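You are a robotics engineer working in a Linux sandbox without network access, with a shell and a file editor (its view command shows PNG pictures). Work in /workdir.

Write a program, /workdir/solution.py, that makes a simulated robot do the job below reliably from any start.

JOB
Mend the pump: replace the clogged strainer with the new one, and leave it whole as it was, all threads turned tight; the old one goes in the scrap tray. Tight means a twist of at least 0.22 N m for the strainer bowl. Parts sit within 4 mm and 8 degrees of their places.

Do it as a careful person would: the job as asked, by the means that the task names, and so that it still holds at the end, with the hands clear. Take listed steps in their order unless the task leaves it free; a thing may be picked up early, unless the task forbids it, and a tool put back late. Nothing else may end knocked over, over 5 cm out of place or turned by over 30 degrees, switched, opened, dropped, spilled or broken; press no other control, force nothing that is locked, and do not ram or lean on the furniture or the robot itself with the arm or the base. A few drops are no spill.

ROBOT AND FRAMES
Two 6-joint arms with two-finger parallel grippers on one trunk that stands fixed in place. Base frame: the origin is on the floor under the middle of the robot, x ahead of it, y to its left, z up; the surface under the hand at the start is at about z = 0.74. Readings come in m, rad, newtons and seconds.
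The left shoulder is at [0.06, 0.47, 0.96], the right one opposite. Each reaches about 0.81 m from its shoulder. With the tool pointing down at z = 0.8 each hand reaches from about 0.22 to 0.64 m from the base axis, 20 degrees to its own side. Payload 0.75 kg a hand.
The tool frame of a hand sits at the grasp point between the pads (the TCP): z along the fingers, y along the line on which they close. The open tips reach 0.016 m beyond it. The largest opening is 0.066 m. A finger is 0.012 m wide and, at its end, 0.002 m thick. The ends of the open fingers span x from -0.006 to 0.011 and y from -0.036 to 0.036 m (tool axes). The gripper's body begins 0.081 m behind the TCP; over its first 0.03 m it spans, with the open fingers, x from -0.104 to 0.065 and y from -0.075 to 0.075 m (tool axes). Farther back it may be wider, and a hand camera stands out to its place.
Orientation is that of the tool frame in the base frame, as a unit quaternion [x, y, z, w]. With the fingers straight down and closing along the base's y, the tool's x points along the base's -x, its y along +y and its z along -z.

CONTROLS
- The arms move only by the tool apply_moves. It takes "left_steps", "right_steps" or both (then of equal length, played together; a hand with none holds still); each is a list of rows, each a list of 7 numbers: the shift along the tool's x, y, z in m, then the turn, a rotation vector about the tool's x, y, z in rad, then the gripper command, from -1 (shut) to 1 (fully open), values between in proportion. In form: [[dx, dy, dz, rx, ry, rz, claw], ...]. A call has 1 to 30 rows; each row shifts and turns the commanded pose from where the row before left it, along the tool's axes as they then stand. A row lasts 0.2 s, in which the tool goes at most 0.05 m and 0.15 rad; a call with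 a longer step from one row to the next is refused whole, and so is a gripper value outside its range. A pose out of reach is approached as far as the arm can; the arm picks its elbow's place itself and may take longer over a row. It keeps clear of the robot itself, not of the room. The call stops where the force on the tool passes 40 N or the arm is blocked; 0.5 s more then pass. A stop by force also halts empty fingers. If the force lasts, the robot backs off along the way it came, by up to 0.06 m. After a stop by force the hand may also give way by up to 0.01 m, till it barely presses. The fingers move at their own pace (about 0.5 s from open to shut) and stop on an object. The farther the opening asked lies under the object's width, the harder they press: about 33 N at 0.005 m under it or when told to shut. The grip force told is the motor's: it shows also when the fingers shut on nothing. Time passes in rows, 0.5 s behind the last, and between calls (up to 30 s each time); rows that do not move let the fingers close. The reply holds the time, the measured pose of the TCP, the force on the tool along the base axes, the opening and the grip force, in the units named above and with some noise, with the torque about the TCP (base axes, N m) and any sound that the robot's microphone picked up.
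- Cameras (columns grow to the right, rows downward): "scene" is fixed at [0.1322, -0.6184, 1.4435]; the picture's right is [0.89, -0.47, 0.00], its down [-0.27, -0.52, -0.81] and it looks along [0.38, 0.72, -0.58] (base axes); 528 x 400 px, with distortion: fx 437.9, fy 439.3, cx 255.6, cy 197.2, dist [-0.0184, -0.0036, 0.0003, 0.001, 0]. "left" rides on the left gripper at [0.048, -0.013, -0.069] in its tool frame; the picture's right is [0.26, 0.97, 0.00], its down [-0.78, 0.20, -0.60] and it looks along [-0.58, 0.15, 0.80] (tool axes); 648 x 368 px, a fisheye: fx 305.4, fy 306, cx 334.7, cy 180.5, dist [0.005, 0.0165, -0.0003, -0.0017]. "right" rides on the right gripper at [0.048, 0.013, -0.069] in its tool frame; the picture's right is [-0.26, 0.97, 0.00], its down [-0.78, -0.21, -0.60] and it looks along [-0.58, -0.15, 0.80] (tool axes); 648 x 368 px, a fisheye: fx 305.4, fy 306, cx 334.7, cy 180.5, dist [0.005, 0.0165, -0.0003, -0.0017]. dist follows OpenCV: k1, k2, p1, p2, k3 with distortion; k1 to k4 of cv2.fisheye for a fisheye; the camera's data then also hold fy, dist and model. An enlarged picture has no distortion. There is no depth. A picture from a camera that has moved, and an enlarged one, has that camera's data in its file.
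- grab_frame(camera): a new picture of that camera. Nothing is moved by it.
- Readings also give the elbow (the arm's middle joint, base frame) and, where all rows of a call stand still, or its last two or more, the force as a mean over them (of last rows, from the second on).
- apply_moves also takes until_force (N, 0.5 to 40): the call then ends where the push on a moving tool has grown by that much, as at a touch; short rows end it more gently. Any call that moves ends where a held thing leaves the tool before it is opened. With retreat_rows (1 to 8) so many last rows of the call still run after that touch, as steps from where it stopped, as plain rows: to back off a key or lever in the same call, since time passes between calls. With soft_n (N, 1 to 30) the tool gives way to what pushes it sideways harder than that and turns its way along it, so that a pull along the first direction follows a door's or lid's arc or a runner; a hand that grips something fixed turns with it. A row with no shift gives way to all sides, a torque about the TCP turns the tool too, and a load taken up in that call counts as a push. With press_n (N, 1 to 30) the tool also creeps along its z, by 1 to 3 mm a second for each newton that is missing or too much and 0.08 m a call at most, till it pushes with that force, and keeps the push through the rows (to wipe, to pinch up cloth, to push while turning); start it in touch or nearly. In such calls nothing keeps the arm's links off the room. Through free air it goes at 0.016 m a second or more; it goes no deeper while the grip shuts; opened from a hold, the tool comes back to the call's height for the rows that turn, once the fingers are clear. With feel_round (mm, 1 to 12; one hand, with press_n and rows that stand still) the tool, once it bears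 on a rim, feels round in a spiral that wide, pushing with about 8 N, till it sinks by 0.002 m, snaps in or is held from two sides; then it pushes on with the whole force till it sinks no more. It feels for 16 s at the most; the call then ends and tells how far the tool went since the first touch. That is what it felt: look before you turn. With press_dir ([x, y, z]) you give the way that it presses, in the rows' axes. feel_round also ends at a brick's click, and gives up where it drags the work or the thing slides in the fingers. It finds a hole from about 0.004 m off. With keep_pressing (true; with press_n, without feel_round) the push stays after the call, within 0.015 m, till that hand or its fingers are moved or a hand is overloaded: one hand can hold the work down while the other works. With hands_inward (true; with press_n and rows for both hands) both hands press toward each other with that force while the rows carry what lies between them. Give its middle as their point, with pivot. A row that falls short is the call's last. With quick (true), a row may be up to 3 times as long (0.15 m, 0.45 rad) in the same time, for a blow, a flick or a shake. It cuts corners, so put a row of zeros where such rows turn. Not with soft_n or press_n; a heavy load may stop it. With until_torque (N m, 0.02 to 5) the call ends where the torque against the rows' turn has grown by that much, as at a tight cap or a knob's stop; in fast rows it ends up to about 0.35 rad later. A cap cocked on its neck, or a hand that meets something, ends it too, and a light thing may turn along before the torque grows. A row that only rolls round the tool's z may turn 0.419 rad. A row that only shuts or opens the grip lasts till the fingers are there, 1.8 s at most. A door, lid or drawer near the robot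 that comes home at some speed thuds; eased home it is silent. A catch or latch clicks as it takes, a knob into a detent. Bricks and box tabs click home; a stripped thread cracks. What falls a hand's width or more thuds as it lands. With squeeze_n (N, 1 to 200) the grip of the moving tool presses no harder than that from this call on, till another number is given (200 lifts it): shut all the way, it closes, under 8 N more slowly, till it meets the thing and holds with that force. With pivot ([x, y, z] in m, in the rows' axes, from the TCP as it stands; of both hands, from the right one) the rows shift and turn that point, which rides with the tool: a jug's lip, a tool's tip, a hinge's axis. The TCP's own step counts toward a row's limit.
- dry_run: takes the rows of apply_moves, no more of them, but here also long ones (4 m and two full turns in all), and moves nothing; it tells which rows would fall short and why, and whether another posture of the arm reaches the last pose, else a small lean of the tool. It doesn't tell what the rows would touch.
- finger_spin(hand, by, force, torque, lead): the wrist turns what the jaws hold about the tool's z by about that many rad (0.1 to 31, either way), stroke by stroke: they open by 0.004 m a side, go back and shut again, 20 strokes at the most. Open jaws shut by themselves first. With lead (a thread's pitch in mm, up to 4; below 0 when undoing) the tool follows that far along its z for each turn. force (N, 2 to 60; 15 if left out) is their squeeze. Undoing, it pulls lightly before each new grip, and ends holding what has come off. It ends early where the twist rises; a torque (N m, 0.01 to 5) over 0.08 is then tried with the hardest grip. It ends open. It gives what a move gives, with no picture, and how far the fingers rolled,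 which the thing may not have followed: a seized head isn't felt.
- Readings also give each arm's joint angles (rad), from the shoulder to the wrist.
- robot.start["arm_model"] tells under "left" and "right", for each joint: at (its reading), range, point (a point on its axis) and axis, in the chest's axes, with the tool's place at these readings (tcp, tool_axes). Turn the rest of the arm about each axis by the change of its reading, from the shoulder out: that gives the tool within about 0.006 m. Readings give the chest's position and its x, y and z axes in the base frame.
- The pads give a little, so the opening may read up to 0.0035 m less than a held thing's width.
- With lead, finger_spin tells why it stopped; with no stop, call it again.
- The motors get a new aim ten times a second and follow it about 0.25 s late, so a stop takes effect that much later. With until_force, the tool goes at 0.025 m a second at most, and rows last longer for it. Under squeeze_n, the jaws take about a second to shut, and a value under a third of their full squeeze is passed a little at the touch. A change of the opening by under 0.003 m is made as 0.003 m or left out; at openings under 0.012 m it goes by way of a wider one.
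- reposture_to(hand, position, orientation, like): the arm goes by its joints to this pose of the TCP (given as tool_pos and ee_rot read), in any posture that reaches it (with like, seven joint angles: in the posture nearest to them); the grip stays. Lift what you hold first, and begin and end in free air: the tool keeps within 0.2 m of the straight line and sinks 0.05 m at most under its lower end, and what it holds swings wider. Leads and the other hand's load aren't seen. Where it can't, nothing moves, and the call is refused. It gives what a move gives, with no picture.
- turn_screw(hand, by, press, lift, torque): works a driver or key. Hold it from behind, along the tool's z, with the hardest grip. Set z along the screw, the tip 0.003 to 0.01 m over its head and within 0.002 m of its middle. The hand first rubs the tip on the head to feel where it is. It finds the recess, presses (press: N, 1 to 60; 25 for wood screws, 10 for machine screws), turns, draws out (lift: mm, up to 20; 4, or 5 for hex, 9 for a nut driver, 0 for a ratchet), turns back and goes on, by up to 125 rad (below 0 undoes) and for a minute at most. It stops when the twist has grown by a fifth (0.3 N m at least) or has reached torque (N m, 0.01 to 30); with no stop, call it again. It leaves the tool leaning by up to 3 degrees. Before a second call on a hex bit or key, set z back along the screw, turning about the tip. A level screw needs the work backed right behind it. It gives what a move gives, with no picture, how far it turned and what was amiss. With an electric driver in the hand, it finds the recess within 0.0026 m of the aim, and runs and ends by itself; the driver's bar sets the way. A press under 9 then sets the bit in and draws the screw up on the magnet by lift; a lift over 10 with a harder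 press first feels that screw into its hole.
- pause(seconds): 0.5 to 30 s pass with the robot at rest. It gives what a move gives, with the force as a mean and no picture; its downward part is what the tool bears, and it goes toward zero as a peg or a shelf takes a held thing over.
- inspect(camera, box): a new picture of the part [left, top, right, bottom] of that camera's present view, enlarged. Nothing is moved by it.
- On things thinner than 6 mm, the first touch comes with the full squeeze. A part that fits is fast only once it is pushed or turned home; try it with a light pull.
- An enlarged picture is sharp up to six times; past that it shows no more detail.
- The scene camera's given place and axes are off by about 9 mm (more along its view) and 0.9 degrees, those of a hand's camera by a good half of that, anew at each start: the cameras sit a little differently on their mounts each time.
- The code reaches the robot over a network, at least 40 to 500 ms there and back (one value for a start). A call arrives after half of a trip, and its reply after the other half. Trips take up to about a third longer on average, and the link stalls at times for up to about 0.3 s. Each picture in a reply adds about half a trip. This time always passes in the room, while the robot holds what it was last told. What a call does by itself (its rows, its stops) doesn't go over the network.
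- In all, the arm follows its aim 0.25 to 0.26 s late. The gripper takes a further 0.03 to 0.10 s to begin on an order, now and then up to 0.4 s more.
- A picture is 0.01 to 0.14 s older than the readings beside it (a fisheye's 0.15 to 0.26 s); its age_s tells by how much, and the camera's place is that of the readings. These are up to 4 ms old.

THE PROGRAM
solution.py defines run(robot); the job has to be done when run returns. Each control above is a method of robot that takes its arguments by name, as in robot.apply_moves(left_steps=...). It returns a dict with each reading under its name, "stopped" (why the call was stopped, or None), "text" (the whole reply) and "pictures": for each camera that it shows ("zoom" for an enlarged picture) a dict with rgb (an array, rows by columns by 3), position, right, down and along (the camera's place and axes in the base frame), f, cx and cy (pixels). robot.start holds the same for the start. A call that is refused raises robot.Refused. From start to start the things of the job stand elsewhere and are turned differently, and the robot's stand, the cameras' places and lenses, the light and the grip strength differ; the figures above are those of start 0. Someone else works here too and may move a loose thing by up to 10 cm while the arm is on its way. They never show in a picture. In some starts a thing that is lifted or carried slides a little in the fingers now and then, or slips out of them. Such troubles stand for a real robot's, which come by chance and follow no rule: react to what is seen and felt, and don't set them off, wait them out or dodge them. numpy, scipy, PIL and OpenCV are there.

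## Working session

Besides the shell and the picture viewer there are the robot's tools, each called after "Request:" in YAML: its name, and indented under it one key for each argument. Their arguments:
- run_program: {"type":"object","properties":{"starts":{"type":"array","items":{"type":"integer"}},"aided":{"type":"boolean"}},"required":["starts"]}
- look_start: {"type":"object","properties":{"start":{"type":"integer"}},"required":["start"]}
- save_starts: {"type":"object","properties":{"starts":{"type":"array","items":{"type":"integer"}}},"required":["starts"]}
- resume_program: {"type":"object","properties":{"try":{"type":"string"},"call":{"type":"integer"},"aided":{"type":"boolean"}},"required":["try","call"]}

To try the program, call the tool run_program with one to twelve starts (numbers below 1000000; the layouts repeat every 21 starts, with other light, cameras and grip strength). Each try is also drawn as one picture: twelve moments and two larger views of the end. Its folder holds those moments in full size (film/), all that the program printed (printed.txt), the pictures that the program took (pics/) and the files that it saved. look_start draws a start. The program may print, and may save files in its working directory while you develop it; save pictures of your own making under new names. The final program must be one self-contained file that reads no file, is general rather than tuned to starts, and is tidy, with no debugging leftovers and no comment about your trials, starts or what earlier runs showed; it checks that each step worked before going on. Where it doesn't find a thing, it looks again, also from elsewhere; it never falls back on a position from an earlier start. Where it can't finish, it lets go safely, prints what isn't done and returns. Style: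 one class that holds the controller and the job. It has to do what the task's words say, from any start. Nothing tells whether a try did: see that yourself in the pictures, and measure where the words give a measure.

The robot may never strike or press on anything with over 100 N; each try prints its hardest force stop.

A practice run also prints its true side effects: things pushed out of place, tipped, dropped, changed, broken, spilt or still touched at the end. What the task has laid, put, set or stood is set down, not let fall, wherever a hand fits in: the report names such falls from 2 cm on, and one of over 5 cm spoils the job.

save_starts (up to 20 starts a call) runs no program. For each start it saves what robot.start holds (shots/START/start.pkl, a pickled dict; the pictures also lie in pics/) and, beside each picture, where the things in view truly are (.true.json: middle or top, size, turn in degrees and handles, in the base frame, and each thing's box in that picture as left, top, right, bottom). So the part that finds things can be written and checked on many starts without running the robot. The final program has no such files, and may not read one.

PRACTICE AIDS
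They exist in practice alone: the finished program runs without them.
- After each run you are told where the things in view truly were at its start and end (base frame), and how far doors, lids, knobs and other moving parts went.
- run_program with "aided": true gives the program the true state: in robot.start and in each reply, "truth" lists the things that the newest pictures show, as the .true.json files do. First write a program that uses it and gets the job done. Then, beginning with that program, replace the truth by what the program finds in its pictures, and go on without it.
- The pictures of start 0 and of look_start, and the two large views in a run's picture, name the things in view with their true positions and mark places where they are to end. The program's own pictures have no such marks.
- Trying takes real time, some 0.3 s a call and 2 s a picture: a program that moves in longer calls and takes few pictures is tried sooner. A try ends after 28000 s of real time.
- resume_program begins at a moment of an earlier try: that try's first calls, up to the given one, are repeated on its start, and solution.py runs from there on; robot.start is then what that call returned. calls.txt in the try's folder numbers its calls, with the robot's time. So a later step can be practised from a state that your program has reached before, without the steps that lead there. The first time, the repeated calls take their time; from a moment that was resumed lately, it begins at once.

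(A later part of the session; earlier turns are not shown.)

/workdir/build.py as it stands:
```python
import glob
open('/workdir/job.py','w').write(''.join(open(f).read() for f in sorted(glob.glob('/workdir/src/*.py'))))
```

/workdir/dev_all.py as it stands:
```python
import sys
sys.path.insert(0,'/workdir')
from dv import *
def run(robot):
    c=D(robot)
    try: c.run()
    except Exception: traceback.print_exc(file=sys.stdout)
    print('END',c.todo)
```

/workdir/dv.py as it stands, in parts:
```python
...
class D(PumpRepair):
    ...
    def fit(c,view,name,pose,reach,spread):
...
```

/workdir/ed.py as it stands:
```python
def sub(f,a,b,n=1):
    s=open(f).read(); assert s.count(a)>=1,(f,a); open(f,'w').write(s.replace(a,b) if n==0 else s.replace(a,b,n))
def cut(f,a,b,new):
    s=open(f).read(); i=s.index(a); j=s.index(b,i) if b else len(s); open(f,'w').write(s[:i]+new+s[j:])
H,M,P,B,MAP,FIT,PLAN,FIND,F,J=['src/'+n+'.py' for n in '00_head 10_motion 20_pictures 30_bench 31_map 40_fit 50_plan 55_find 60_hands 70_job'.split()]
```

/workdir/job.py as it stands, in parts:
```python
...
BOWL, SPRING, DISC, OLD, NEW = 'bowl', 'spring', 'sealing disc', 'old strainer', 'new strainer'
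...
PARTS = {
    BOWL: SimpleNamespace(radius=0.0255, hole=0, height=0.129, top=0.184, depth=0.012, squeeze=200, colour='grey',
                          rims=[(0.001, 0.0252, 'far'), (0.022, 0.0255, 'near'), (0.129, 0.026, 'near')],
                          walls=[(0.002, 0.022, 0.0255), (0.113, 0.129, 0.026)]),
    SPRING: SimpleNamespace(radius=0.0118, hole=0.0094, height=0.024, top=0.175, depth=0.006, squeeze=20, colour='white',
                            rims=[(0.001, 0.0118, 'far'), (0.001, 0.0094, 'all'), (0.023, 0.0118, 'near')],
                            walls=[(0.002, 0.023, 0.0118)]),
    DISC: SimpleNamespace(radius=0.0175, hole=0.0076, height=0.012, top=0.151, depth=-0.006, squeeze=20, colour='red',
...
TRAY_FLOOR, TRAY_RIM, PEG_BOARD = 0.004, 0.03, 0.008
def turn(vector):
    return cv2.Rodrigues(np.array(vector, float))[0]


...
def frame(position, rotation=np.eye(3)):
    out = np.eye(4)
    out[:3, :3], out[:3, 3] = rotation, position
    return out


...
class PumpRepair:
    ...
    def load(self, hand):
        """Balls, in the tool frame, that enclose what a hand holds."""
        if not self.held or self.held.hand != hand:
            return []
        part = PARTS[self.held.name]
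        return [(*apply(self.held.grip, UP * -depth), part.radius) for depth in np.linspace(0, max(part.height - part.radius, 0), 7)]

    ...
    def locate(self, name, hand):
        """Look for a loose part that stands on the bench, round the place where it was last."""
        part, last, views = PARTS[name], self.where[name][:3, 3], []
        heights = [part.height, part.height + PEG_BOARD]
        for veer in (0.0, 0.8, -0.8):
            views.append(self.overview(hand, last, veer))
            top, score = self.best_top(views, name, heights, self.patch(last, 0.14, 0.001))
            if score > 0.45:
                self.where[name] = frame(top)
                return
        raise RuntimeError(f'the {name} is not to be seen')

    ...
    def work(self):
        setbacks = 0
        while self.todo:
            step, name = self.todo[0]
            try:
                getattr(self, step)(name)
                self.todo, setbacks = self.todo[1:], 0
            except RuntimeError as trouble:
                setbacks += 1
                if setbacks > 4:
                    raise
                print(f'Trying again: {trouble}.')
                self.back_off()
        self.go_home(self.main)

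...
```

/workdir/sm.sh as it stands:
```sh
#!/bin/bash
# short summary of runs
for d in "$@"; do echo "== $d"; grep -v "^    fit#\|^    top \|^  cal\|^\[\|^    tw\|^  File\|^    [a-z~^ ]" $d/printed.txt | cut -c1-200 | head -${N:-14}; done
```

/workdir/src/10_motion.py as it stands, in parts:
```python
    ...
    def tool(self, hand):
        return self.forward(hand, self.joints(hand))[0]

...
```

```bash
cd /workdir && grep -n -B8 -A8 "!! call 162" runs/027_start4/printed.txt | cut -c1-220; sed -n 158,166p runs/027_start4/calls.txt
```

```text
5-    fit#0 bowl q=0.67 c=0.97 d=[ 0.2 -1.2  2. ] [-0. -0.] true[-0.8  1.   2. ] tilt 0
6-    tw 0.08/1 -0.03/1 0.06/1 0.04/1 0.01/-0 0.03/-0 0.09/-1 0.04/-0 0.09/-0 -0.04/-0 -0.02/0 -0.04/-0 0.02/-0 0.06/-0 0.11/-1 0.03/-0 -0.03/-0 0.05/-0 -0.01/-1 0.10/-0 -0.03/-0 0.10/-1 0.07/-0 0.06/-1 0.04/-0 -0.02/-1 
7-[145] t=451 put [0.384, 0.232, 0.869] bench
8-    fit#1 bowl q=1.00 c=0.97 d=[-1.2  0.8 -0.2] [-0.6  0. ] true[-0.7  1.   1.5] tilt 0
9-      move err [-3.23  1.1  -0.7 ] F=[-3.2, 2.0, -2.5]
10-    fit#2 bowl q=0.64 c=0.97 d=[-5.1 -1.   2.9] [-0. -0.] true[-1.5  1.5  2.9] tilt 0
11-[157] t=477 set_aside spring
12-    fit#3 spring q=0.85 c=0.80 d=[ 0.5  0.7 -3.2] [0. 0.] true[ 0.1  0.2 -1.1] tilt 0
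13:  !! call 162 t=492.2 apply_moves stopped in row 1 (left hand): the held thing left the tool; the commanded pose is now the measured one
14-[164] t=496 put [0.368, 0.344, 0.764] bench
15-    fit#4 spring q=0.53 c=0.30 d=[ 1.6  0.3 -0.1] [0.6 0. ] true[ 1.1  1.1 -2.2] tilt 0
16-    fit#5 spring q=0.82 c=0.51 d=[-0.2 -1.1 -2.3] [-0. -0.] true[ 0.7  1.2 -2.3] tilt 0
17-[177] t=527 set_aside sealing disc
18-    fit#6 sealing disc q=0.86 c=0.89 d=[ 0.8 -0.5 -1.5] [-0.  0.] true[-0.5  0.1  0.5] tilt 0
19-[185] t=554 put [0.304, 0.136, 0.752] bench
20-    fit#7 sealing disc q=0.99 c=0.96 d=[0.6 1.6 0.2] [-0.5 -0. ] true[-0.8  0.6 -0.3] tilt 1
21-    fit#8 sealing disc q=0.99 c=0.97 d=[1.4 0.2 0.2] [-0.  0.] true[-0.1  0.9  0.2] tilt 0
158 484.7 s apply_moves
159 486.1 s pause
160 486.5 s inspect
161 489.5 s apply_moves
162 492.2 s apply_moves
163 493.3 s reposture_to
164 496.0 s apply_moves
165 503.1 s apply_moves
166 510.0 s apply_moves
```

View /workdir/runs/027_start4/film.png

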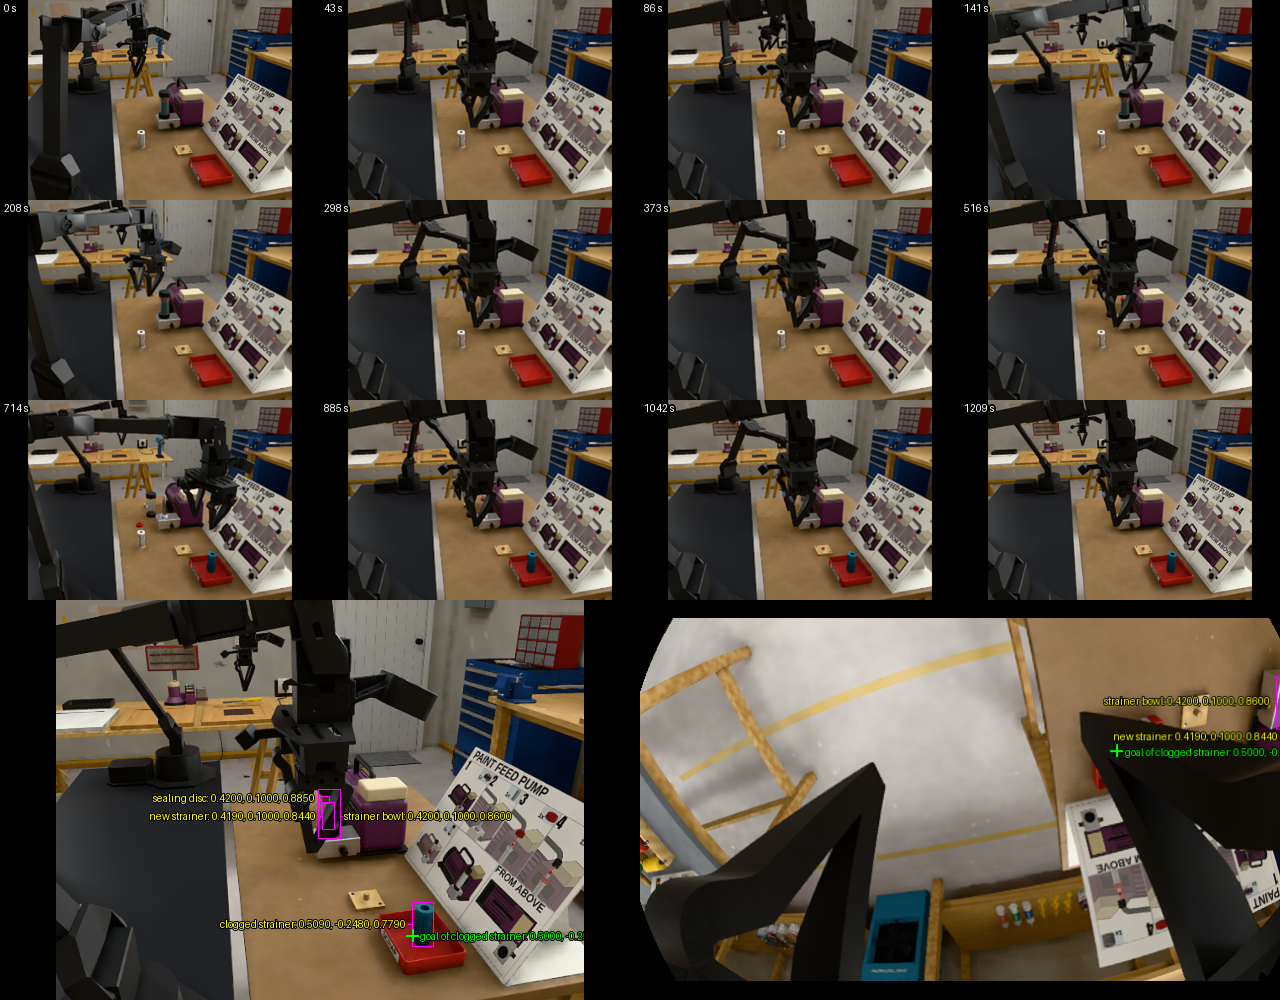

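```bash
cd /workdir && cat mont.py | head -20; python3 mont.py 4 1 runs/027_start0/fit00.jpg runs/027_start0/fit30.jpg runs/027_start0/fit32.jpg runs/027_start0/fit35.jpg runs/027_start0/fit26.jpg runs/027_start0/fit27.jpg runs/027_start4/fit24.jpg runs/027_start4/fit04.jpg
```

```text
import sys,glob
from PIL import Image, ImageDraw
def mont(files,out='/workdir/pics/a.png',cols=3,scale=1.0):
    ims=[Image.open(f).convert('RGB') for f in files]
    if scale!=1: ims=[i.resize((int(i.width*scale),int(i.height*scale)),Image.LANCZOS) for i in ims]
    w=max(i.width for i in ims);h=max(i.height for i in ims)
    cols=min(cols,len(ims))
    W=Image.new('RGB',(w*cols,h*((len(ims)+cols-1)//cols)))
    for k,i in enumerate(ims):
        ImageDraw.Draw(i).text((3,3),files[k].split('/')[-1],fill=(0,255,0))
        W.paste(i,(w*(k%cols),h*(k//cols)))
    W.save(out)
if __name__=='__main__':
    cols=int(sys.argv[1]); scale=float(sys.argv[2]); mont(sys.argv[3:],cols=cols,scale=scale)
```

View /workdir/pics/a.png

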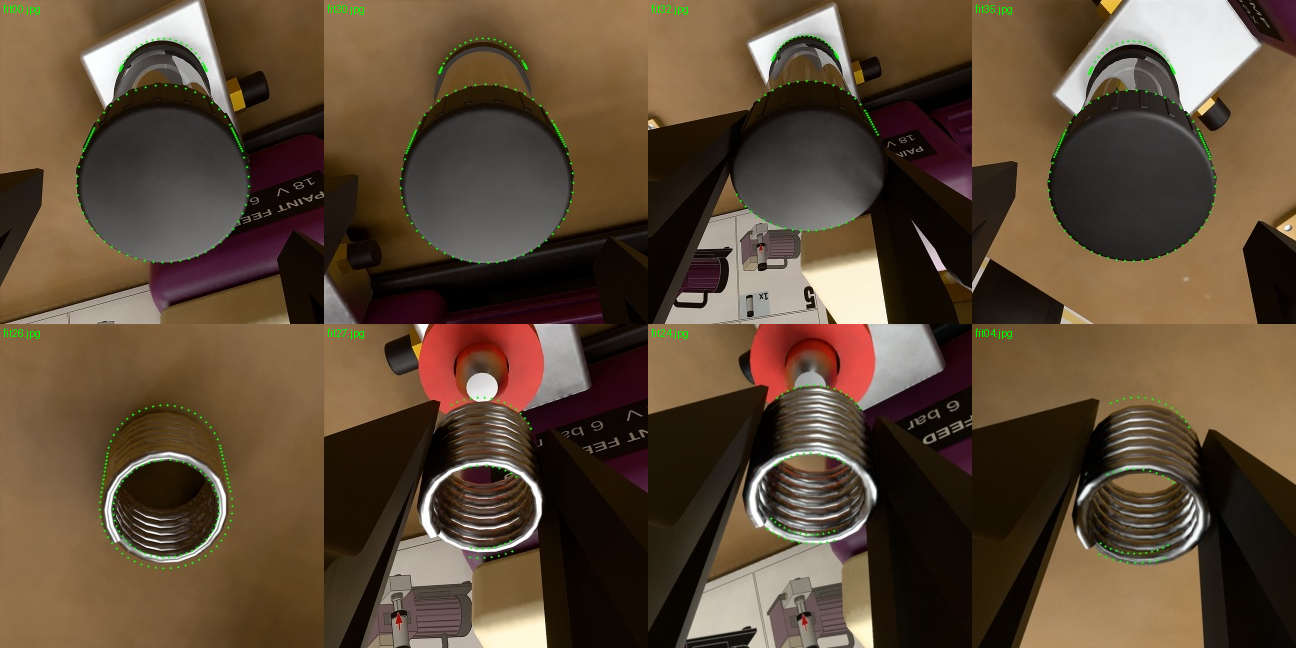

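```bash
cd /workdir && cat > t11.py <<'E'
import sys,glob,pickle
from dv import *
def loadfit(f):
    v,name,pose,reach,spread,r,t=pickle.load(open(f,'rb'));v.rgb=cv2.imdecode(v.rgb,1);v.cache={};return v,name,pose,reach,spread,r,t
c=PumpRepair.__new__(PumpRepair)
if __name__=='__main__':
  fits=[(f,loadfit(f)) for f in sorted(glob.glob('runs/027_start*/fit*.pkl'))]
  def err(p,t): return (p[:3,3]-np.r_[t['centre'][:2],t['foot_top_z'][1]])*1e3
  ref=[(f.split('/')[1],x[5][0][:3,3],err(x[5][0],x[6]),x[0].hand) for f,x in fits if x[1] in(DISC,OLD,NEW) and x[5][1]>0.6]
  def rel(f,v,p,t):
    R=[r for r in ref if r[0]==f.split('/')[1] and r[3]==v.hand];w=np.array([np.exp(-np.linalg.norm(r[1]-p[:3,3])/0.03) for r in R]);return err(p,t)-w@np.array([r[2] for r in R])/w.sum()
  for rims in ([(0.001,0.0252,'far'),(0.022,0.0255,'near'),(0.129,0.026,'near')],[(0.001,0.0256,'far'),(0.022,0.0259,'near'),(0.129,0.026,'near')],[(0.001,0.0256,'far'),(0.023,0.0259,'near'),(0.129,0.0255,'near')],[(0.001,0.0257,'far'),(0.022,0.026,'near'),(0.129,0.025,'near')]):
    PARTS[BOWL].rims=rims;PARTS[BOWL].walls[0]=(0.002,0.022,rims[1][1]);PARTS[BOWL].walls[1]=(0.113,0.129,rims[2][1]);o={0:[],1:[]}
    for f,(v,name,pose,reach,spread,r,t) in fits:
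        if name==BOWL:
            p,q,_=c.fit(v,name,pose,reach,spread);e=rel(f,v,p,t);e[:3]=v.tool[:3,:3].T@e;o[int(reach[4]>0)].append([*e,q])
    print(rims);[print('  ',k,np.mean(x,0),np.std(x,0)) for k,x in o.items()]
  o={0:[],1:[]}
  for f,(v,name,pose,reach,spread,r,t) in fits:
    if name==SPRING:
        e=rel(f,v,r[0],t);e[:3]=v.tool[:3,:3].T@e;o[int(reach[4]>0)].append([*e,r[1]])
  [print('spring',k,np.mean(x,0),np.std(x,0),np.abs(x).max(0)) for k,x in o.items()]
E
python3 t11.py
```

```text
[(0.001, 0.0252, 'far'), (0.022, 0.0255, 'near'), (0.129, 0.026, 'near')]
   0 [ 0.64 -0.45 -1.77  0.72] [0.74 0.43 0.59 0.09]
   1 [ 1.7  -0.09 -0.91  0.97] [1.51 0.61 0.73 0.04]
[(0.001, 0.0256, 'far'), (0.022, 0.0259, 'near'), (0.129, 0.026, 'near')]
   0 [ 0.03 -0.31 -0.39  0.78] [0.76 0.36 0.52 0.1 ]
   1 [ 1.    0.03 -0.21  0.97] [1.51 0.63 0.74 0.04]
[(0.001, 0.0256, 'far'), (0.023, 0.0259, 'near'), (0.129, 0.0255, 'near')]
   0 [ 0.23 -0.35 -0.66  0.83] [0.81 0.42 0.51 0.06]
   1 [ 0.57  0.08 -0.13  0.95] [1.46 0.61 0.78 0.07]
[(0.001, 0.0257, 'far'), (0.022, 0.026, 'near'), (0.129, 0.025, 'near')]
   0 [ 0.35 -0.28 -0.62  0.71] [0.6  0.48 0.44 0.09]
   1 [ 0.72  0.01 -0.23  0.89] [1.47 0.67 0.76 0.06]
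spring 0 [-0.04  0.56  1.27  0.8 ] [0.81 1.14 1.66 0.08] [2.34 3.35 3.8  0.93]
spring 1 [-0.89  0.21  2.38  0.74] [1.19 0.83 1.57 0.13] [2.97 1.71 4.31 0.9 ]
```

```bash
cd /workdir && cat > t12.py <<'E'
from t11 import *
fits=[(f,loadfit(f)) for f in sorted(glob.glob('runs/02[67]_start*/fit*.pkl'))]
def err(p,t): return (p[:3,3]-np.r_[t['centre'][:2],t['foot_top_z'][1]])*1e3
ref=[(f.split('/')[1],x[5][0][:3,3],err(x[5][0],x[6]),x[0].hand) for f,x in fits if x[1] in(DISC,OLD,NEW) and x[5][1]>0.6]
def rel(f,v,p,t):
    R=[r for r in ref if r[0]==f.split('/')[1] and r[3]==v.hand];w=np.array([np.exp(-np.linalg.norm(r[1]-p[:3,3])/0.03) for r in R]);return err(p,t)-w@np.array([r[2] for r in R])/w.sum()
for rims,wall in (([(0.001,0.0118,'far'),(0.001,0.0094,'all'),(0.023,0.0118,'near')],0.0118),
  ([(0.001,0.0116,'far'),(0.001,0.0093,'all'),(0.023,0.0116,'near')],0.0116),
  ([(0.002,0.0118,'far'),(0.002,0.0094,'all'),(0.023,0.0118,'near')],0.0118),
  ([(0.002,0.0118,'far'),(0.002,0.0094,'all'),(0.022,0.0118,'near')],0.0117),
  ([(0.0015,0.0117,'far'),(0.0015,0.0093,'near'),(0.022,0.0117,'near')],0.0117),
  ([(0.002,0.0116,'all'),(0.002,0.0094,'near'),(0.022,0.0116,'near')],0.0116),
  ):
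    PARTS[SPRING].rims=rims;PARTS[SPRING].walls=[(0.003,0.022,wall)];o={0:[],1:[]}
    for f,(v,name,pose,reach,spread,r,t) in fits:
        if name==SPRING:
            p,q,_=c.fit(v,name,pose,reach,spread);e=rel(f,v,p,t);e[:3]=v.tool[:3,:3].T@e;o[int(reach[4]>0)].append([*e,q])
    print(rims);[print('  ',k,np.mean(x,0),np.std(x,0),np.abs(x).max(0)[:3],np.min(x,0)[3].round(2)) for k,x in o.items()]
E
python3 t12.py
```

```text
[(0.001, 0.0118, 'far'), (0.001, 0.0094, 'all'), (0.023, 0.0118, 'near')]
   0 [-0.06  0.52  1.31  0.79] [0.75 1.05 1.51 0.08] [2.36 3.34 3.83] 0.59
   1 [-0.86  0.21  2.46  0.73] [1.07 0.85 1.49 0.14] [2.96 1.76 4.36] 0.47
[(0.001, 0.0116, 'far'), (0.001, 0.0093, 'all'), (0.023, 0.0116, 'near')]
   0 [0.29 0.42 0.53 0.79] [0.74 1.18 1.34 0.08] [2.07 4.29 3.29] 0.55
   1 [-0.56  0.23  2.17  0.78] [0.89 0.83 1.16 0.12] [1.86 1.84 3.78] 0.51
[(0.002, 0.0118, 'far'), (0.002, 0.0094, 'all'), (0.023, 0.0118, 'near')]
   0 [-0.27  0.59  1.23  0.81] [0.66 1.02 1.25 0.05] [1.85 3.43 4.3 ] 0.7
   1 [-0.91  0.25  2.32  0.77] [1.04 0.96 1.91 0.11] [2.38 2.02 4.96] 0.6
[(0.002, 0.0118, 'far'), (0.002, 0.0094, 'all'), (0.022, 0.0118, 'near')]
   0 [-0.35  0.64  1.17  0.82] [0.73 1.14 1.35 0.04] [1.56 3.97 3.36] 0.74
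   1 [-0.58  0.28  1.9   0.83] [1.17 0.91 2.15 0.09] [2.69 2.41 4.85] 0.69
[(0.0015, 0.0117, 'far'), (0.0015, 0.0093, 'near'), (0.022, 0.0117, 'near')]
   0 [-0.    0.52  1.22  0.83] [0.71 1.09 1.59 0.07] [2.07 3.33 6.1 ] 0.68
   1 [-0.83  0.29  2.52  0.79] [1.   0.78 1.61 0.15] [2.39 1.79 5.01] 0.42
[(0.002, 0.0116, 'all'), (0.002, 0.0094, 'near'), (0.022, 0.0116, 'near')]
   0 [-0.76  0.86  2.01  0.79] [0.99 1.11 2.29 0.07] [2.66 3.85 6.65] 0.64
   1 [-0.98  0.27  2.26  0.81] [0.94 0.88 1.28 0.09] [2.21 2.34 4.09] 0.67
```

```bash
cd /workdir && python3 - <<'E'
from ed import *
sub(H,"""rims=[(0.001, 0.0252, 'far'), (0.022, 0.0255, 'near'), (0.129, 0.026, 'near')],
                          walls=[(0.002, 0.022, 0.0255), (0.113, 0.129, 0.026)])""","""rims=[(0.001, 0.0257, 'far'), (0.0225, 0.026, 'near'), (0.129, 0.0257, 'near')],
                          walls=[(0.002, 0.022, 0.026), (0.113, 0.129, 0.0257)])""")
sub(H,"""rims=[(0.001, 0.0118, 'far'), (0.001, 0.0094, 'all'), (0.023, 0.0118, 'near')],
                            walls=[(0.002, 0.023, 0.0118)])""","""rims=[(0.0015, 0.0116, 'far'), (0.0015, 0.0093, 'all'), (0.022, 0.0116, 'near')],
                            walls=[(0.003, 0.022, 0.0116)])""")
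sub(FIND,"heights = [part.height, part.height + PEG_BOARD]","heights = [part.height] + [part.height + PEG_BOARD] * (name == NEW)")
sub(J,"except RuntimeError as trouble:","except (RuntimeError, self.robot.Refused) as trouble:")
sub('dv.py',"    print('END'","    print('END'") if 0 else None
E
python3 build.py; cat > solution.py <<'E'
import sys,io,contextlib
sys.path.insert(0,'/workdir')
from dv import *
def run(robot):
    out=open('log.txt','w')
    with contextlib.redirect_stdout(out):
        c=D(robot)
        try: c.run()
        except Exception: traceback.print_exc(file=sys.stdout)
        print('END',c.todo)
    out.close()
    print(''.join(l[:170] for l in open('log.txt') if l.startswith(('  !!','Try','The','END','Run','Not')) or 'Error' in l)[-900:])
E
cp solution.py dev_all.py; sed -i 's/printed.txt/log.txt/' sm.sh
```

```text
(no output)
```

Request:
run_program:
  starts: [5,6,7,8,9,10,11,12]
  aided: true

```text
start 5: the program ran to its end; ended at 1143 s after 441 calls; force stops 0; side effects: none; picture: runs/028_start5/film.png
truly, at the start (base frame, m): new strainer middle [0.422, 0.062, 0.775], turned -151.0 degrees; sealing disc middle [0.42, 0.2, 0.885], turned -90.0 degrees; strainer bowl middle [0.42, 0.2, 0.86], turned -90.0 degrees; clogged strainer middle [0.42, 0.2, 0.844], turned -90.0 degrees; scrap top [0.397, -0.146, 0.744], turned -100.0 degrees; scrap tray middle [0.397, -0.146, 0.755], turned -100.0 degrees; paint feed pump middle [0.497, 0.315, 0.835], turned -90.0 degrees
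truly, at the end (base frame, m): new strainer middle [0.421, 0.199, 0.844], turned -140.0 degrees; strainer bowl middle [0.42, 0.2, 0.86], turned -37.0 degrees; clogged strainer middle [0.396, -0.152, 0.779], turned -132.0 degrees; scrap top [0.397, -0.146, 0.744], turned -100.0 degrees; paint feed pump middle [0.497, 0.315, 0.835], turned -90.0 degrees
The bowl was turned with 0.43 N m and stands 0.4 mm over its seat.
END []

start 6: the program ran to its end; ended at 711 s after 252 calls; force stops 0; side effects: none; picture: runs/028_start6/film.png
truly, at the start (base frame, m): new strainer middle [0.487, -0.075, 0.775], turned -166.0 degrees; sealing disc middle [0.37, 0.15, 0.885], turned -90.0 degrees; strainer bowl middle [0.37, 0.15, 0.86], turned -90.0 degrees; clogged strainer middle [0.37, 0.15, 0.844], turned -90.0 degrees; scrap top [0.451, -0.206, 0.744], turned -71.0 degrees; paint feed pump middle [0.447, 0.265, 0.835], turned -90.0 degrees; scrap tray middle [0.451, -0.206, 0.755], turned -71.0 degrees; pump leaflet middle [0.639, -0.115, 0.873], turned -90.0 degrees
truly, at the end (base frame, m): new strainer middle [0.487, -0.075, 0.775], turned -166.0 degrees; sealing disc middle [0.303, 0.055, 0.746], turned -124.0 degrees; spring middle [0.316, 0.39, 0.752], turned 5.0 degrees; strainer bowl middle [0.329, 0.281, 0.804], turned -13.0 degrees; clogged strainer middle [0.354, 0.01, 0.755], turned -11.0 degrees; scrap top [0.451, -0.206, 0.744], turned -71.0 degrees; paint feed pump middle [0.447, 0.265, 0.835], turned -90.0 degrees
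  !! call 205 t=597.7 apply_moves heard: thud, thud | stopped in row 11 (left hand): the held thing left the tool; the commanded pose is now the measured one
Trying again: the old strainer slipped out of the fingers.
Trying again: the old strainer is not to be seen.
Trying again: the old strainer is not to be seen.
Trying again: the old strainer is not to be seen.
    raise RuntimeError(f'the {name} is not to be seen')
RuntimeError: the old strainer is not to be seen
END [('scrap', 'old strainer'), ('refit', 'new strainer'), ('refit', 'sealing disc'), ('refit', 'spring'), ('refit', 'bowl'), ('tighten', 'bowl')]

start 7: the program ran to its end; ended at 1065 s after 464 calls; force stops 0; side effects: fp bowl is still touched; picture: runs/028_start7/film.png
truly, at the start (base frame, m): new strainer middle [0.286, 0.097, 0.775], turned 47.0 degrees; sealing disc middle [0.368, 0.156, 0.885], turned -45.0 degrees; strainer bowl middle [0.368, 0.156, 0.86], turned -45.0 degrees; clogged strainer middle [0.368, 0.156, 0.844], turned -45.0 degrees; scrap top [0.61, -0.087, 0.744], turned -71.0 degrees; paint feed pump middle [0.341, 0.291, 0.835], turned -45.0 degrees
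truly, at the end (base frame, m): new strainer middle [0.368, 0.156, 0.844], turned 92.0 degrees; sealing disc middle [0.368, 0.156, 0.885], turned -56.0 degrees; spring middle [0.368, 0.155, 0.903], turned -60.0 degrees; strainer bowl middle [0.367, 0.157, 0.99], turned 4.0 degrees; clogged strainer middle [0.619, -0.099, 0.779], turned 16.0 degrees; scrap top [0.61, -0.087, 0.744], turned -71.0 degrees; paint feed pump middle [0.341, 0.291, 0.835], turned -45.0 degrees; pump leaflet middle [0.724, 0.122, 0.873], turned -43.0 degrees
Trying again: the bowl did not go home on the rod.
Trying again: the bowl did not go home on the rod.
Trying again: the bowl did not go home on the rod.
Trying again: the bowl did not go home on the rod.
    raise RuntimeError(f'the {name} did not go home on the rod')
RuntimeError: the bowl did not go home on the rod
END [('refit', 'bowl'), ('tighten', 'bowl')]

start 8: the program ran to its end; ended at 1134 s after 474 calls; force stops 0; side effects: none; picture: runs/028_start8/film.png
truly, at the start (base frame, m): new strainer middle [0.456, 0.084, 0.775], turned 35.0 degrees; sealing disc middle [0.509, 0.156, 0.885], turned -45.0 degrees; strainer bowl middle [0.509, 0.156, 0.86], turned -45.0 degrees; clogged strainer middle [0.509, 0.156, 0.844], turned -45.0 degrees; scrap top [0.637, -0.122, 0.744], turned -12.0 degrees; paint feed pump middle [0.482, 0.291, 0.835], turned -45.0 degrees
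truly, at the end (base frame, m): new strainer middle [0.509, 0.155, 0.844], turned 1.0 degrees; sealing disc middle [0.509, 0.155, 0.885], turned -46.0 degrees; strainer bowl middle [0.509, 0.156, 0.86], turned -16.0 degrees; clogged strainer middle [0.61, -0.137, 0.779], turned -121.0 degrees; scrap top [0.637, -0.122, 0.744], turned -12.0 degrees; paint feed pump middle [0.482, 0.291, 0.835], turned -45.0 degrees
Trying again: the spring is not where it should be.
The bowl was turned with 0.42 N m and stands 1.6 mm over its seat.
END []

start 9: the program ran to its end; ended at 1180 s after 482 calls; force stops 0; side effects: none; picture: runs/028_start9/film.png
truly, at the start (base frame, m): new strainer middle [0.36, -0.03, 0.775], turned -42.0 degrees; sealing disc middle [0.42, 0.2, 0.885], turned -90.0 degrees; strainer bowl middle [0.42, 0.2, 0.86], turned -90.0 degrees; clogged strainer middle [0.42, 0.2, 0.844], turned -90.0 degrees; scrap top [0.426, -0.199, 0.744], turned -87.0 degrees; paint feed pump middle [0.497, 0.315, 0.835], turned -90.0 degrees; scrap tray middle [0.426, -0.199, 0.755], turned -87.0 degrees
truly, at the end (base frame, m): new strainer middle [0.419, 0.2, 0.844], turned -20.0 degrees; sealing disc middle [0.42, 0.201, 0.885], turned -86.0 degrees; strainer bowl middle [0.42, 0.2, 0.86], turned -101.0 degrees; clogged strainer middle [0.426, -0.184, 0.779], turned -143.0 degrees; scrap top [0.426, -0.199, 0.744], turned -87.0 degrees; paint feed pump middle [0.497, 0.315, 0.835], turned -90.0 degrees
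The bowl was turned with 0.43 N m and stands 0.3 mm over its seat.
END []

start 10: the program ran to its end; ended at 991 s after 427 calls; force stops 0; side effects: none; picture: runs/028_start10/film.png
truly, at the start (base frame, m): new strainer middle [0.278, 0.182, 0.775], turned -89.0 degrees; sealing disc middle [0.368, 0.226, 0.885], turned -45.0 degrees; strainer bowl middle [0.368, 0.226, 0.86], turned -45.0 degrees; clogged strainer middle [0.368, 0.226, 0.844], turned -45.0 degrees; scrap top [0.485, 0.003, 0.744], turned -40.0 degrees; paint feed pump middle [0.341, 0.362, 0.835], turned -45.0 degrees
truly, at the end (base frame, m): new strainer middle [0.367, 0.226, 0.844], turned -86.0 degrees; sealing disc middle [0.368, 0.226, 0.885], turned -47.0 degrees; strainer bowl middle [0.368, 0.226, 0.86], turned 26.0 degrees; clogged strainer middle [0.476, 0.016, 0.779], turned -56.0 degrees; scrap top [0.485, 0.003, 0.744], turned -40.0 degrees; paint feed pump middle [0.341, 0.362, 0.835], turned -45.0 degrees
The bowl was turned with 0.45 N m and stands 0.7 mm over its seat.
END []

start 11: the program ran to its end; ended at 1083 s after 431 calls; force stops 0; side effects: none; picture: runs/028_start11/film.png
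truly, at the start (base frame, m): new strainer middle [0.432, -0.154, 0.775], turned 164.0 degrees; sealing disc middle [0.37, -0.05, 0.885], turned -90.0 degrees; strainer bowl middle [0.37, -0.05, 0.86], turned -90.0 degrees; clogged strainer middle [0.37, -0.05, 0.844], turned -90.0 degrees; scrap top [0.327, -0.365, 0.744], turned -111.0 degrees; paint feed pump middle [0.447, 0.065, 0.835], turned -90.0 degrees; pump leaflet middle [0.628, -0.325, 0.873], turned -92.0 degrees; scrap tray middle [0.327, -0.365, 0.755], turned -111.0 degrees
truly, at the end (base frame, m): new strainer middle [0.37, -0.05, 0.844], turned 100.0 degrees; sealing disc middle [0.369, -0.05, 0.885], turned -89.0 degrees; strainer bowl middle [0.37, -0.05, 0.86], turned -21.0 degrees; clogged strainer middle [0.331, -0.369, 0.779], turned -118.0 degrees; scrap top [0.327, -0.365, 0.744], turned -111.0 degrees; scrap tray middle [0.327, -0.365, 0.755], turned -111.0 degrees
The bowl was turned with 0.42 N m and stands 0.4 mm over its seat.
END []

start 12: the program ran to its end; ended at 1181 s after 492 calls; force stops 0; side effects: none; picture: runs/028_start12/film.png
truly, at the start (base frame, m): new strainer middle [0.436, 0.014, 0.775], turned 100.0 degrees; sealing disc middle [0.47, 0.15, 0.885], turned -90.0 degrees; strainer bowl middle [0.47, 0.15, 0.86], turned -90.0 degrees; clogged strainer middle [0.47, 0.15, 0.844], turned -90.0 degrees; scrap top [0.422, -0.226, 0.744], turned -103.0 degrees; paint feed pump middle [0.547, 0.265, 0.835], turned -90.0 degrees; scrap tray middle [0.422, -0.226, 0.755], turned -103.0 degrees
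truly, at the end (base frame, m): new strainer middle [0.47, 0.149, 0.844], turned 103.0 degrees; sealing disc middle [0.47, 0.149, 0.885], turned -78.0 degrees; strainer bowl middle [0.47, 0.15, 0.86], turned -25.0 degrees; clogged strainer middle [0.42, -0.239, 0.779], turned -138.0 degrees; scrap top [0.422, -0.226, 0.744], turned -103.0 degrees
  !! call 384 t=930.9 apply_moves stopped in row 9 (left hand): the held thing left the tool; the commanded pose is now the measured one
Trying again: the bowl slipped out of the fingers.
The bowl was turned with 0.46 N m and stands 0.9 mm over its seat.
END []
```

```bash
cd /workdir; grep -B5 -A10 "!! call" runs/028_start6/log.txt | cut -c1-170; echo; grep -B4 -A9 "!! call" runs/028_start12/log.txt | cut -c1-170; echo; grep -A22 "refit bowl" runs/028_start7/log.txt | head -30| cut -c1-170; echo; grep -B5 -A5 "Trying" runs/028_start8/log.txt | cut -c1-170
```

```text
      move err [ 2.52 -2.3   6.07] F=[0.4, -0.2, 6.2]
    fit#8 sealing disc q=0.99 c=0.97 d=[2.1 1.7 2.1] [-0.  0.] true[ 3.  -0.8  2.1] tilt 0
[197] t=571 scrap old strainer
    fit#9 old strainer q=0.77 c=0.73 d=[ 0.8 -0.8 -0.3] [-0.  0.] true[3.9 0.4 1.4] tilt 0
[204] t=594 put [0.288, -0.056, 0.81] bench
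  !! call 205 t=597.7 apply_moves heard: thud, thud | stopped in row 11 (left hand): the held thing left the tool; the commanded pose is now the measured one
Trying again: the old strainer slipped out of the fingers.
[206] t=599 back_off 
[208] t=603 scrap old strainer
[208] t=603 locate old strainer left
    top old strainer [352.2   50.31 810.  ] 0.40 n=1
    top old strainer [349.2   49.31 810.  ] 0.32 n=2
    top old strainer [354.2   48.31 810.  ] 0.28 n=3
Trying again: the old strainer is not to be seen.
[217] t=625 back_off 
[219] t=629 scrap old strainer

    top bowl [429.26 312.35 869.  ] 0.70 n=1
[375] t=913 pick bowl left 0.0
    fit#30 bowl q=0.94 c=0.97 d=[-0.2  0.3  1.5] [-0.  0.] true[0.2 1.7 1.5] tilt 0
      move err [-3.56 -0.1   0.85] F=[0.0, 0.8, -0.2]
  !! call 384 t=930.9 apply_moves stopped in row 9 (left hand): the held thing left the tool; the commanded pose is now the measured one
Trying again: the bowl slipped out of the fingers.
[385] t=932 back_off 
[387] t=935 refit bowl
[387] t=935 locate bowl left
    top bowl [423.98 310.87 869.  ] 0.69 n=1
[390] t=941 pick bowl left 0.0
    fit#31 bowl q=0.92 c=0.97 d=[-0.7 -0.1  1.4] [-0. -0.] true[0.3 2.  1.4] tilt 0
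[396] t=955 slide_on bowl
    fit#32 bowl q=0.75 c=0.97 d=[-0.  1.  0.] [ 0.6 -0.1] true[-1.2  2.5  0.9] tilt 2

[342] t=830 refit bowl
[342] t=830 locate bowl left
    top bowl [415.26  58.39 869.  ] 0.76 n=1
[345] t=838 pick bowl left 0.0
    fit#27 bowl q=0.86 c=0.97 d=[-0.   0.1  0.1] [-0. -0.] true[7.3 1.5 0.1] tilt 0
[354] t=855 slide_on bowl
    fit#28 bowl q=0.74 c=0.97 d=[-2.2  0.7  0.5] [-1.1 -0.3] true[5.  1.3 0.9] tilt 1
      move err [ 0.73 -0.75  9.18] F=[3.0, -2.3, 9.6]
      move err [ 1.39 -0.77 10.5 ] F=[-1.2, 0.9, 8.5]
    fit#29 bowl q=0.75 c=0.97 d=[ 2.8  0.4 -0.2] [ 4.1 -0.3] true[ 8.5 -2.1 -1.3] tilt 4
Trying again: the bowl did not go home on the rod.
[377] t=902 back_off 
[378] t=905 refit bowl
[378] t=905 slide_on bowl
    fit#30 bowl q=0.76 c=0.97 d=[ 0.1  0.1 -0.2] [-0. -0.] true[ 6.9 -0.1 -0.5] tilt 1
      move err [ 2.5  -0.15  8.34] F=[0.1, 1.4, 5.8]
      move err [ 1.87 -0.27  9.71] F=[0.1, -0.4, 8.4]
    fit#31 bowl q=0.79 c=0.97 d=[ 1.4  0.  -0. ] [ 3.2 -0.2] true[ 8.1 -0.9 -1. ] tilt 2
Trying again: the bowl did not go home on the rod.
[400] t=944 back_off 
[401] t=946 refit bowl
[401] t=946 slide_on bowl
    fit#32 bowl q=0.71 c=0.97 d=[-0.6  0.1  0. ] [-0.4  0.1] true[6.8 0.8 0.4] tilt 1
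      move err [2.15 0.11 7.91] F=[6.2, -5.3, 11.6]
      move err [ 2.57 -0.81  9.09] F=[-1.2, 2.8, 6.5]
    fit#33 bowl q=0.80 c=0.97 d=[ 0.7  0.4 -0.1] [ 2.3 -0.2] true[ 7.2 -0.2 -0.5] tilt 2
Trying again: the bowl did not go home on the rod.
[421] t=984 back_off 
[422] t=986 refit bowl
[422] t=986 slide_on bowl

[325] t=806 refit spring
[325] t=806 locate spring left
    top spring [350.86 118.67 764.  ] 0.65 n=1
[329] t=817 pick spring left 0.0
    fit#23 spring q=0.67 c=0.27 d=[-1.   0.2  3.7] [-0.  0.] true[-6.5  1.7  3.7] tilt 0
Trying again: the spring is not where it should be.
[332] t=823 back_off 
[334] t=827 refit spring
[334] t=827 locate spring left
    top spring [351.86 117.67 764.  ] 0.65 n=1
[337] t=832 pick spring left 0.0
```

```bash
cd /workdir && python3 mont.py 4 1 runs/028_start7/fit{00,01,27,28,29,30,31,33}.jpg; python3 - <<'E'
from t11 import *
for k in (0,6,9,25,26,27,28,29,30,31,33):
    v,name,pose,reach,spread,r,t=loadfit(f'runs/028_start7/fit{k:02d}.pkl')
    print(k,name,(r[0][:3,3]*1e3).round(1),np.degrees(r[0][:2,2]).round(1),'tool tilt',np.degrees(v.tool[:2,2]).round(1),t['centre'],t['tilt'],t['foot_top_z'])
E
grep "cal " runs/028_start7/log.txt
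```

```text
0 bowl [375.2 157.2 924. ] [-0. -0.] tool tilt [-0. -0.] [0.368, 0.156, 0.86] 0 [0.795, 0.924]
6 sealing disc [376.  157.7 890.5] [-0.  0.] tool tilt [0.  0.1] [0.368, 0.156, 0.885] 0 [0.879, 0.891]
9 old strainer [375.6 157.1 878.5] [-0. -0.] tool tilt [0.  0.1] [0.368, 0.156, 0.844] 0 [0.809, 0.879]
25 spring [376.2 157.4 911.3] [-0.4 -0. ] tool tilt [-0.5  0.9] [0.367, 0.157, 0.903] 1 [0.891, 0.915]
26 spring [374.4 158.6 914. ] [-0.  0.] tool tilt [-0.6  1.3] [0.367, 0.157, 0.903] 0 [0.891, 0.915]
27 bowl [415.3  58.5 869.1] [-0. -0.] tool tilt [0.1 0.3] [0.408, 0.057, 0.804] 0 [0.74, 0.869]
28 bowl [ 374.   158.3 1063.9] [-0.8 -0.1] tool tilt [-0.1  1.2] [0.369, 0.157, 0.998] 1 [0.933, 1.063]
29 bowl [378.5 154.9 939.7] [ 1.8 -2.7] tool tilt [0.  0.6] [0.37, 0.157, 0.875] 4 [0.808, 0.941]
30 bowl [ 374.9  156.9 1062.5] [ 0.3 -0.7] tool tilt [ 1.5 -1.3] [0.368, 0.157, 0.998] 1 [0.932, 1.063]
31 bowl [378.1 156.1 939. ] [ 1.2 -2. ] tool tilt [ 2.8 -2.4] [0.37, 0.157, 0.874] 2 [0.808, 0.94]
33 bowl [378.2 156.8 938.5] [ 0.6 -1.5] tool tilt [ 4.7 -4.3] [0.371, 0.157, 0.874] 2 [0.808, 0.939]
  cal left [-0.5   0.1  -0.18  1.19 -1.58  2.43] [ 49.67 -14.97 -66.4 ] [ 47.68 -11.48 -69.29]
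  cal right [ 1.6   0.09  0.31 -3.7  -0.67 -1.2 ] [ 52.05  13.42 -66.35] [ 48.34  13.42 -69.28]
```

View /workdir/pics/a.png

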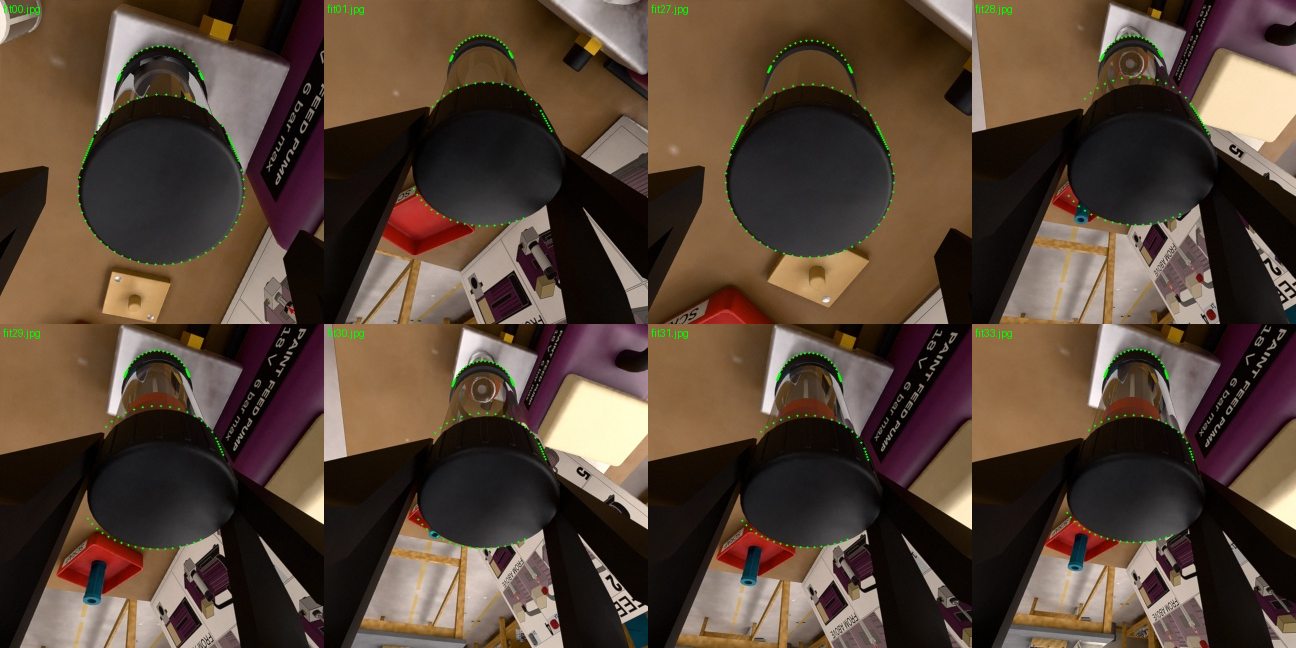

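```bash
cd /workdir && cat > t13.py <<'E'
from t11 import *
for d in sorted(glob.glob('runs/02[78]_start*')):
    o=[]
    for f in sorted(glob.glob(d+'/fit*.pkl')):
        v,name,pose,reach,spread,r,t=loadfit(f)
        if reach[4]>0 and v.hand==('right' if d.endswith('11') else 'left'):
            g=np.linalg.inv(v.tool)@pose;g0=g.copy()
            a=np.arctan2(g[0,2],-g[2,2]);g=frame(g[:3,3]*[1,0,1],turn([0,-a,0])@np.diag([-1.,1,-1]))
            p,q,_=c.fit(v,name,v.tool@g,[0.006,0.002,0.008,0,0.12],np.array([0.004,0.002,0.005,0.02,0.05]));l=np.linalg.inv(v.tool)@p
            o.append(f'{name[:2]}:{g0[1,3]*1e3:.1f}>{l[1,3]*1e3:.1f},{np.degrees(l[1,2]):.1f}({q-r[1]:+.2f})')
    print(d[5:],' '.join(x for x in o if x[:2] in('bo','ne')))
E
python3 t13.py
```

```text
027_start0 bo:-0.0>0.5,0.1(+0.00) ne:0.1>0.5,-0.2(+0.01) ne:0.5>0.4,-0.2(-0.03) bo:0.3>0.6,0.3(-0.01) bo:0.3>0.4,0.2(-0.00)
027_start2 bo:0.0>0.3,0.3(+0.00) ne:0.8>0.3,-0.3(+0.00) ne:0.3>0.3,-0.3(-0.00) bo:1.0>0.7,-0.3(+0.00) bo:0.5>0.6,-0.3(-0.01)
027_start3 bo:-0.0>0.7,-0.0(+0.00) ne:-0.2>1.0,0.2(-0.01) ne:0.9>0.5,0.1(-0.02) bo:0.1>0.7,-0.1(+0.01) bo:0.3>0.7,0.6(+0.01)
027_start4 bo:-0.0>1.1,0.2(-0.02) ne:0.0>1.0,-0.1(-0.01) ne:1.0>0.5,0.5(-0.10) bo:-0.0>1.2,0.3(-0.04) bo:0.7>1.0,-0.1(-0.00)
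028_start10 bo:-0.0>-0.3,0.1(+0.01) ne:0.3>-0.4,-0.1(+0.00) ne:-0.0>0.0,-0.5(+0.03) bo:0.7>-0.6,-0.9(+0.10) bo:0.3>-0.6,-0.4(+0.01)
028_start11 bo:0.0>0.5,-0.4(+0.00) ne:0.4>1.0,0.0(-0.01) ne:0.1>1.1,-0.0(+0.00) ne:1.0>1.0,0.0(+0.01) bo:0.4>0.9,0.6(+0.00) bo:0.8>0.6,0.4(-0.00)
028_start12 bo:0.0>1.6,-0.0(+0.02) ne:0.2>1.6,-0.0(-0.02) ne:0.1>1.5,-0.1(-0.01) ne:1.4>1.6,-0.1(-0.25) bo:-0.3>1.3,-0.1(+0.25) bo:0.6>1.1,-0.4(+0.04)
028_start5 bo:0.0>0.3,-0.1(+0.03) ne:-2.2>0.7,-0.1(+0.61) ne:-1.0>0.4,-0.1(+0.08) bo:0.4>0.6,0.0(+0.00) bo:0.6>0.6,0.2(+0.01)
028_start6 bo:0.0>1.0,0.1(-0.01)
028_start7 bo:0.0>2.0,0.2(+0.21) ne:0.0>2.0,-0.2(+0.00) ne:1.8>1.6,-0.0(+0.06) bo:-1.4>-0.2,0.3(-0.01) bo:-0.7>0.3,-0.0(+0.04) bo:-0.3>2.0,0.7(+0.21) bo:-0.2>1.8,0.4(+0.14) bo:-0.2>1.7,0.4(+0.24) bo:-0.1>1.9,0.1(+0.17) bo:0.3>2.0,0.2(+0.27) bo:0.4>1.7,-0.3(+0.16) bo:0.9>1.8,-0.3(+0.09) bo:1.4>1.7,-0.3(+0.00)
028_start8 bo:0.0>-1.0,0.1(+0.00) ne:0.3>-0.5,-0.1(-0.01) ne:-0.5>-1.5,0.4(-0.13) bo:0.3>-0.4,-0.2(-0.00) bo:-0.2>-0.3,-0.0(+0.00)
028_start9 bo:0.0>-0.9,0.4(+0.00) ne:0.5>-1.1,-0.1(+0.08) ne:-0.7>-1.4,0.3(-0.02) bo:0.4>-1.0,-0.4(+0.14) bo:-0.3>-0.8,0.2(+0.03)
```

```bash
cd /workdir && cat > t14.py <<'E'
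from t11 import *
for d in sorted(glob.glob(sys.argv[1])):
    o=[]
    for f in sorted(glob.glob(d+'/fit*.pkl')):
        v,name,pose,reach,spread,r,t=pickle.load(open(f,'rb'));dd=np.linalg.inv(pose)@r[0]
        if r[1]<0.55 or (reach[4]>0 and (np.abs(dd[:3,3]).max()>0.0035 or abs(dd[0,2])>0.045)):
            o.append(f'\n   {f[-6:-4]} {name} {"hand" if reach[4]>0 else ""} q={r[1]:.2f} c={r[2]:.2f} d={(dd[:3,3]*1e3).round(1)} {np.degrees(dd[0,2]):.1f} tilt {t["tilt"] if t else None}')
    print(d[5:],''.join(o))
E
python3 t14.py 'runs/02[78]_start*'
```

```text
027_start0 
   04 spring hand q=0.85 c=0.52 d=[ 1.7  0.3 -3.9] -1.0 tilt 0
   27 spring hand q=0.54 c=0.28 d=[ 2.9  0.1 -2.6] -1.5 tilt 0
027_start2 
027_start3 
   07 sealing disc hand q=0.99 c=0.97 d=[ 0.1  0.  -7.1] -0.2 tilt 0
027_start4 
   04 spring hand q=0.53 c=0.30 d=[ 1.6  0.3 -0.1] 0.6 tilt 0
   24 spring hand q=0.90 c=0.62 d=[ 1.4  0.5 -4.7] 0.9 tilt 2
028_start10 
   24 spring hand q=0.60 c=0.43 d=[-0.2 -0.4  0.5] -3.2 tilt 1
028_start11 
   04 spring hand q=0.62 c=0.79 d=[ 3.7 -0.8 -3.9] -0.5 tilt 0
   10 old strainer hand q=1.00 c=0.96 d=[  0.3  -0.6 -13.8] -3.0 tilt 3
028_start12 
   26 spring  q=0.53 c=0.40 d=[1.  1.1 0.4] -0.0 tilt 0
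028_start5 
   04 spring hand q=0.88 c=0.40 d=[ 1.4  0.9 -3.7] 0.3 tilt 0
   16 new strainer hand q=0.37 c=0.96 d=[-0.2  1.2  1.1] -0.7 tilt 1
   17 new strainer hand q=0.42 c=0.52 d=[-1.9  0.5  0.1] -1.6 tilt 0
028_start6 
028_start7 
   10 old strainer hand q=0.98 c=0.95 d=[  1.    0.8 -10.3] -1.7 tilt 2
   17 new strainer hand q=0.50 c=0.33 d=[-0.5 -0.   0.3] 0.9 tilt 1
   29 bowl hand q=0.75 c=0.97 d=[ 2.8  0.4 -0.2] 4.1 tilt 4
   31 bowl hand q=0.79 c=0.97 d=[ 1.4  0.  -0. ] 3.2 tilt 2
   35 bowl hand q=0.80 c=0.97 d=[1.2 0.4 0.2] 3.5 tilt 3
   37 bowl hand q=0.95 c=0.97 d=[1.  0.2 0.6] 3.4 tilt 3
028_start8 
   01 bowl hand q=0.79 c=0.97 d=[ 3.  -0.6  3.8] 0.1 tilt 3
   17 new strainer hand q=0.46 c=0.29 d=[-1.   0.  -3.6] -1.8 tilt 0
028_start9 
   04 spring hand q=0.94 c=0.28 d=[ 1.5 -0.  -4.8] -0.6 tilt 1
```

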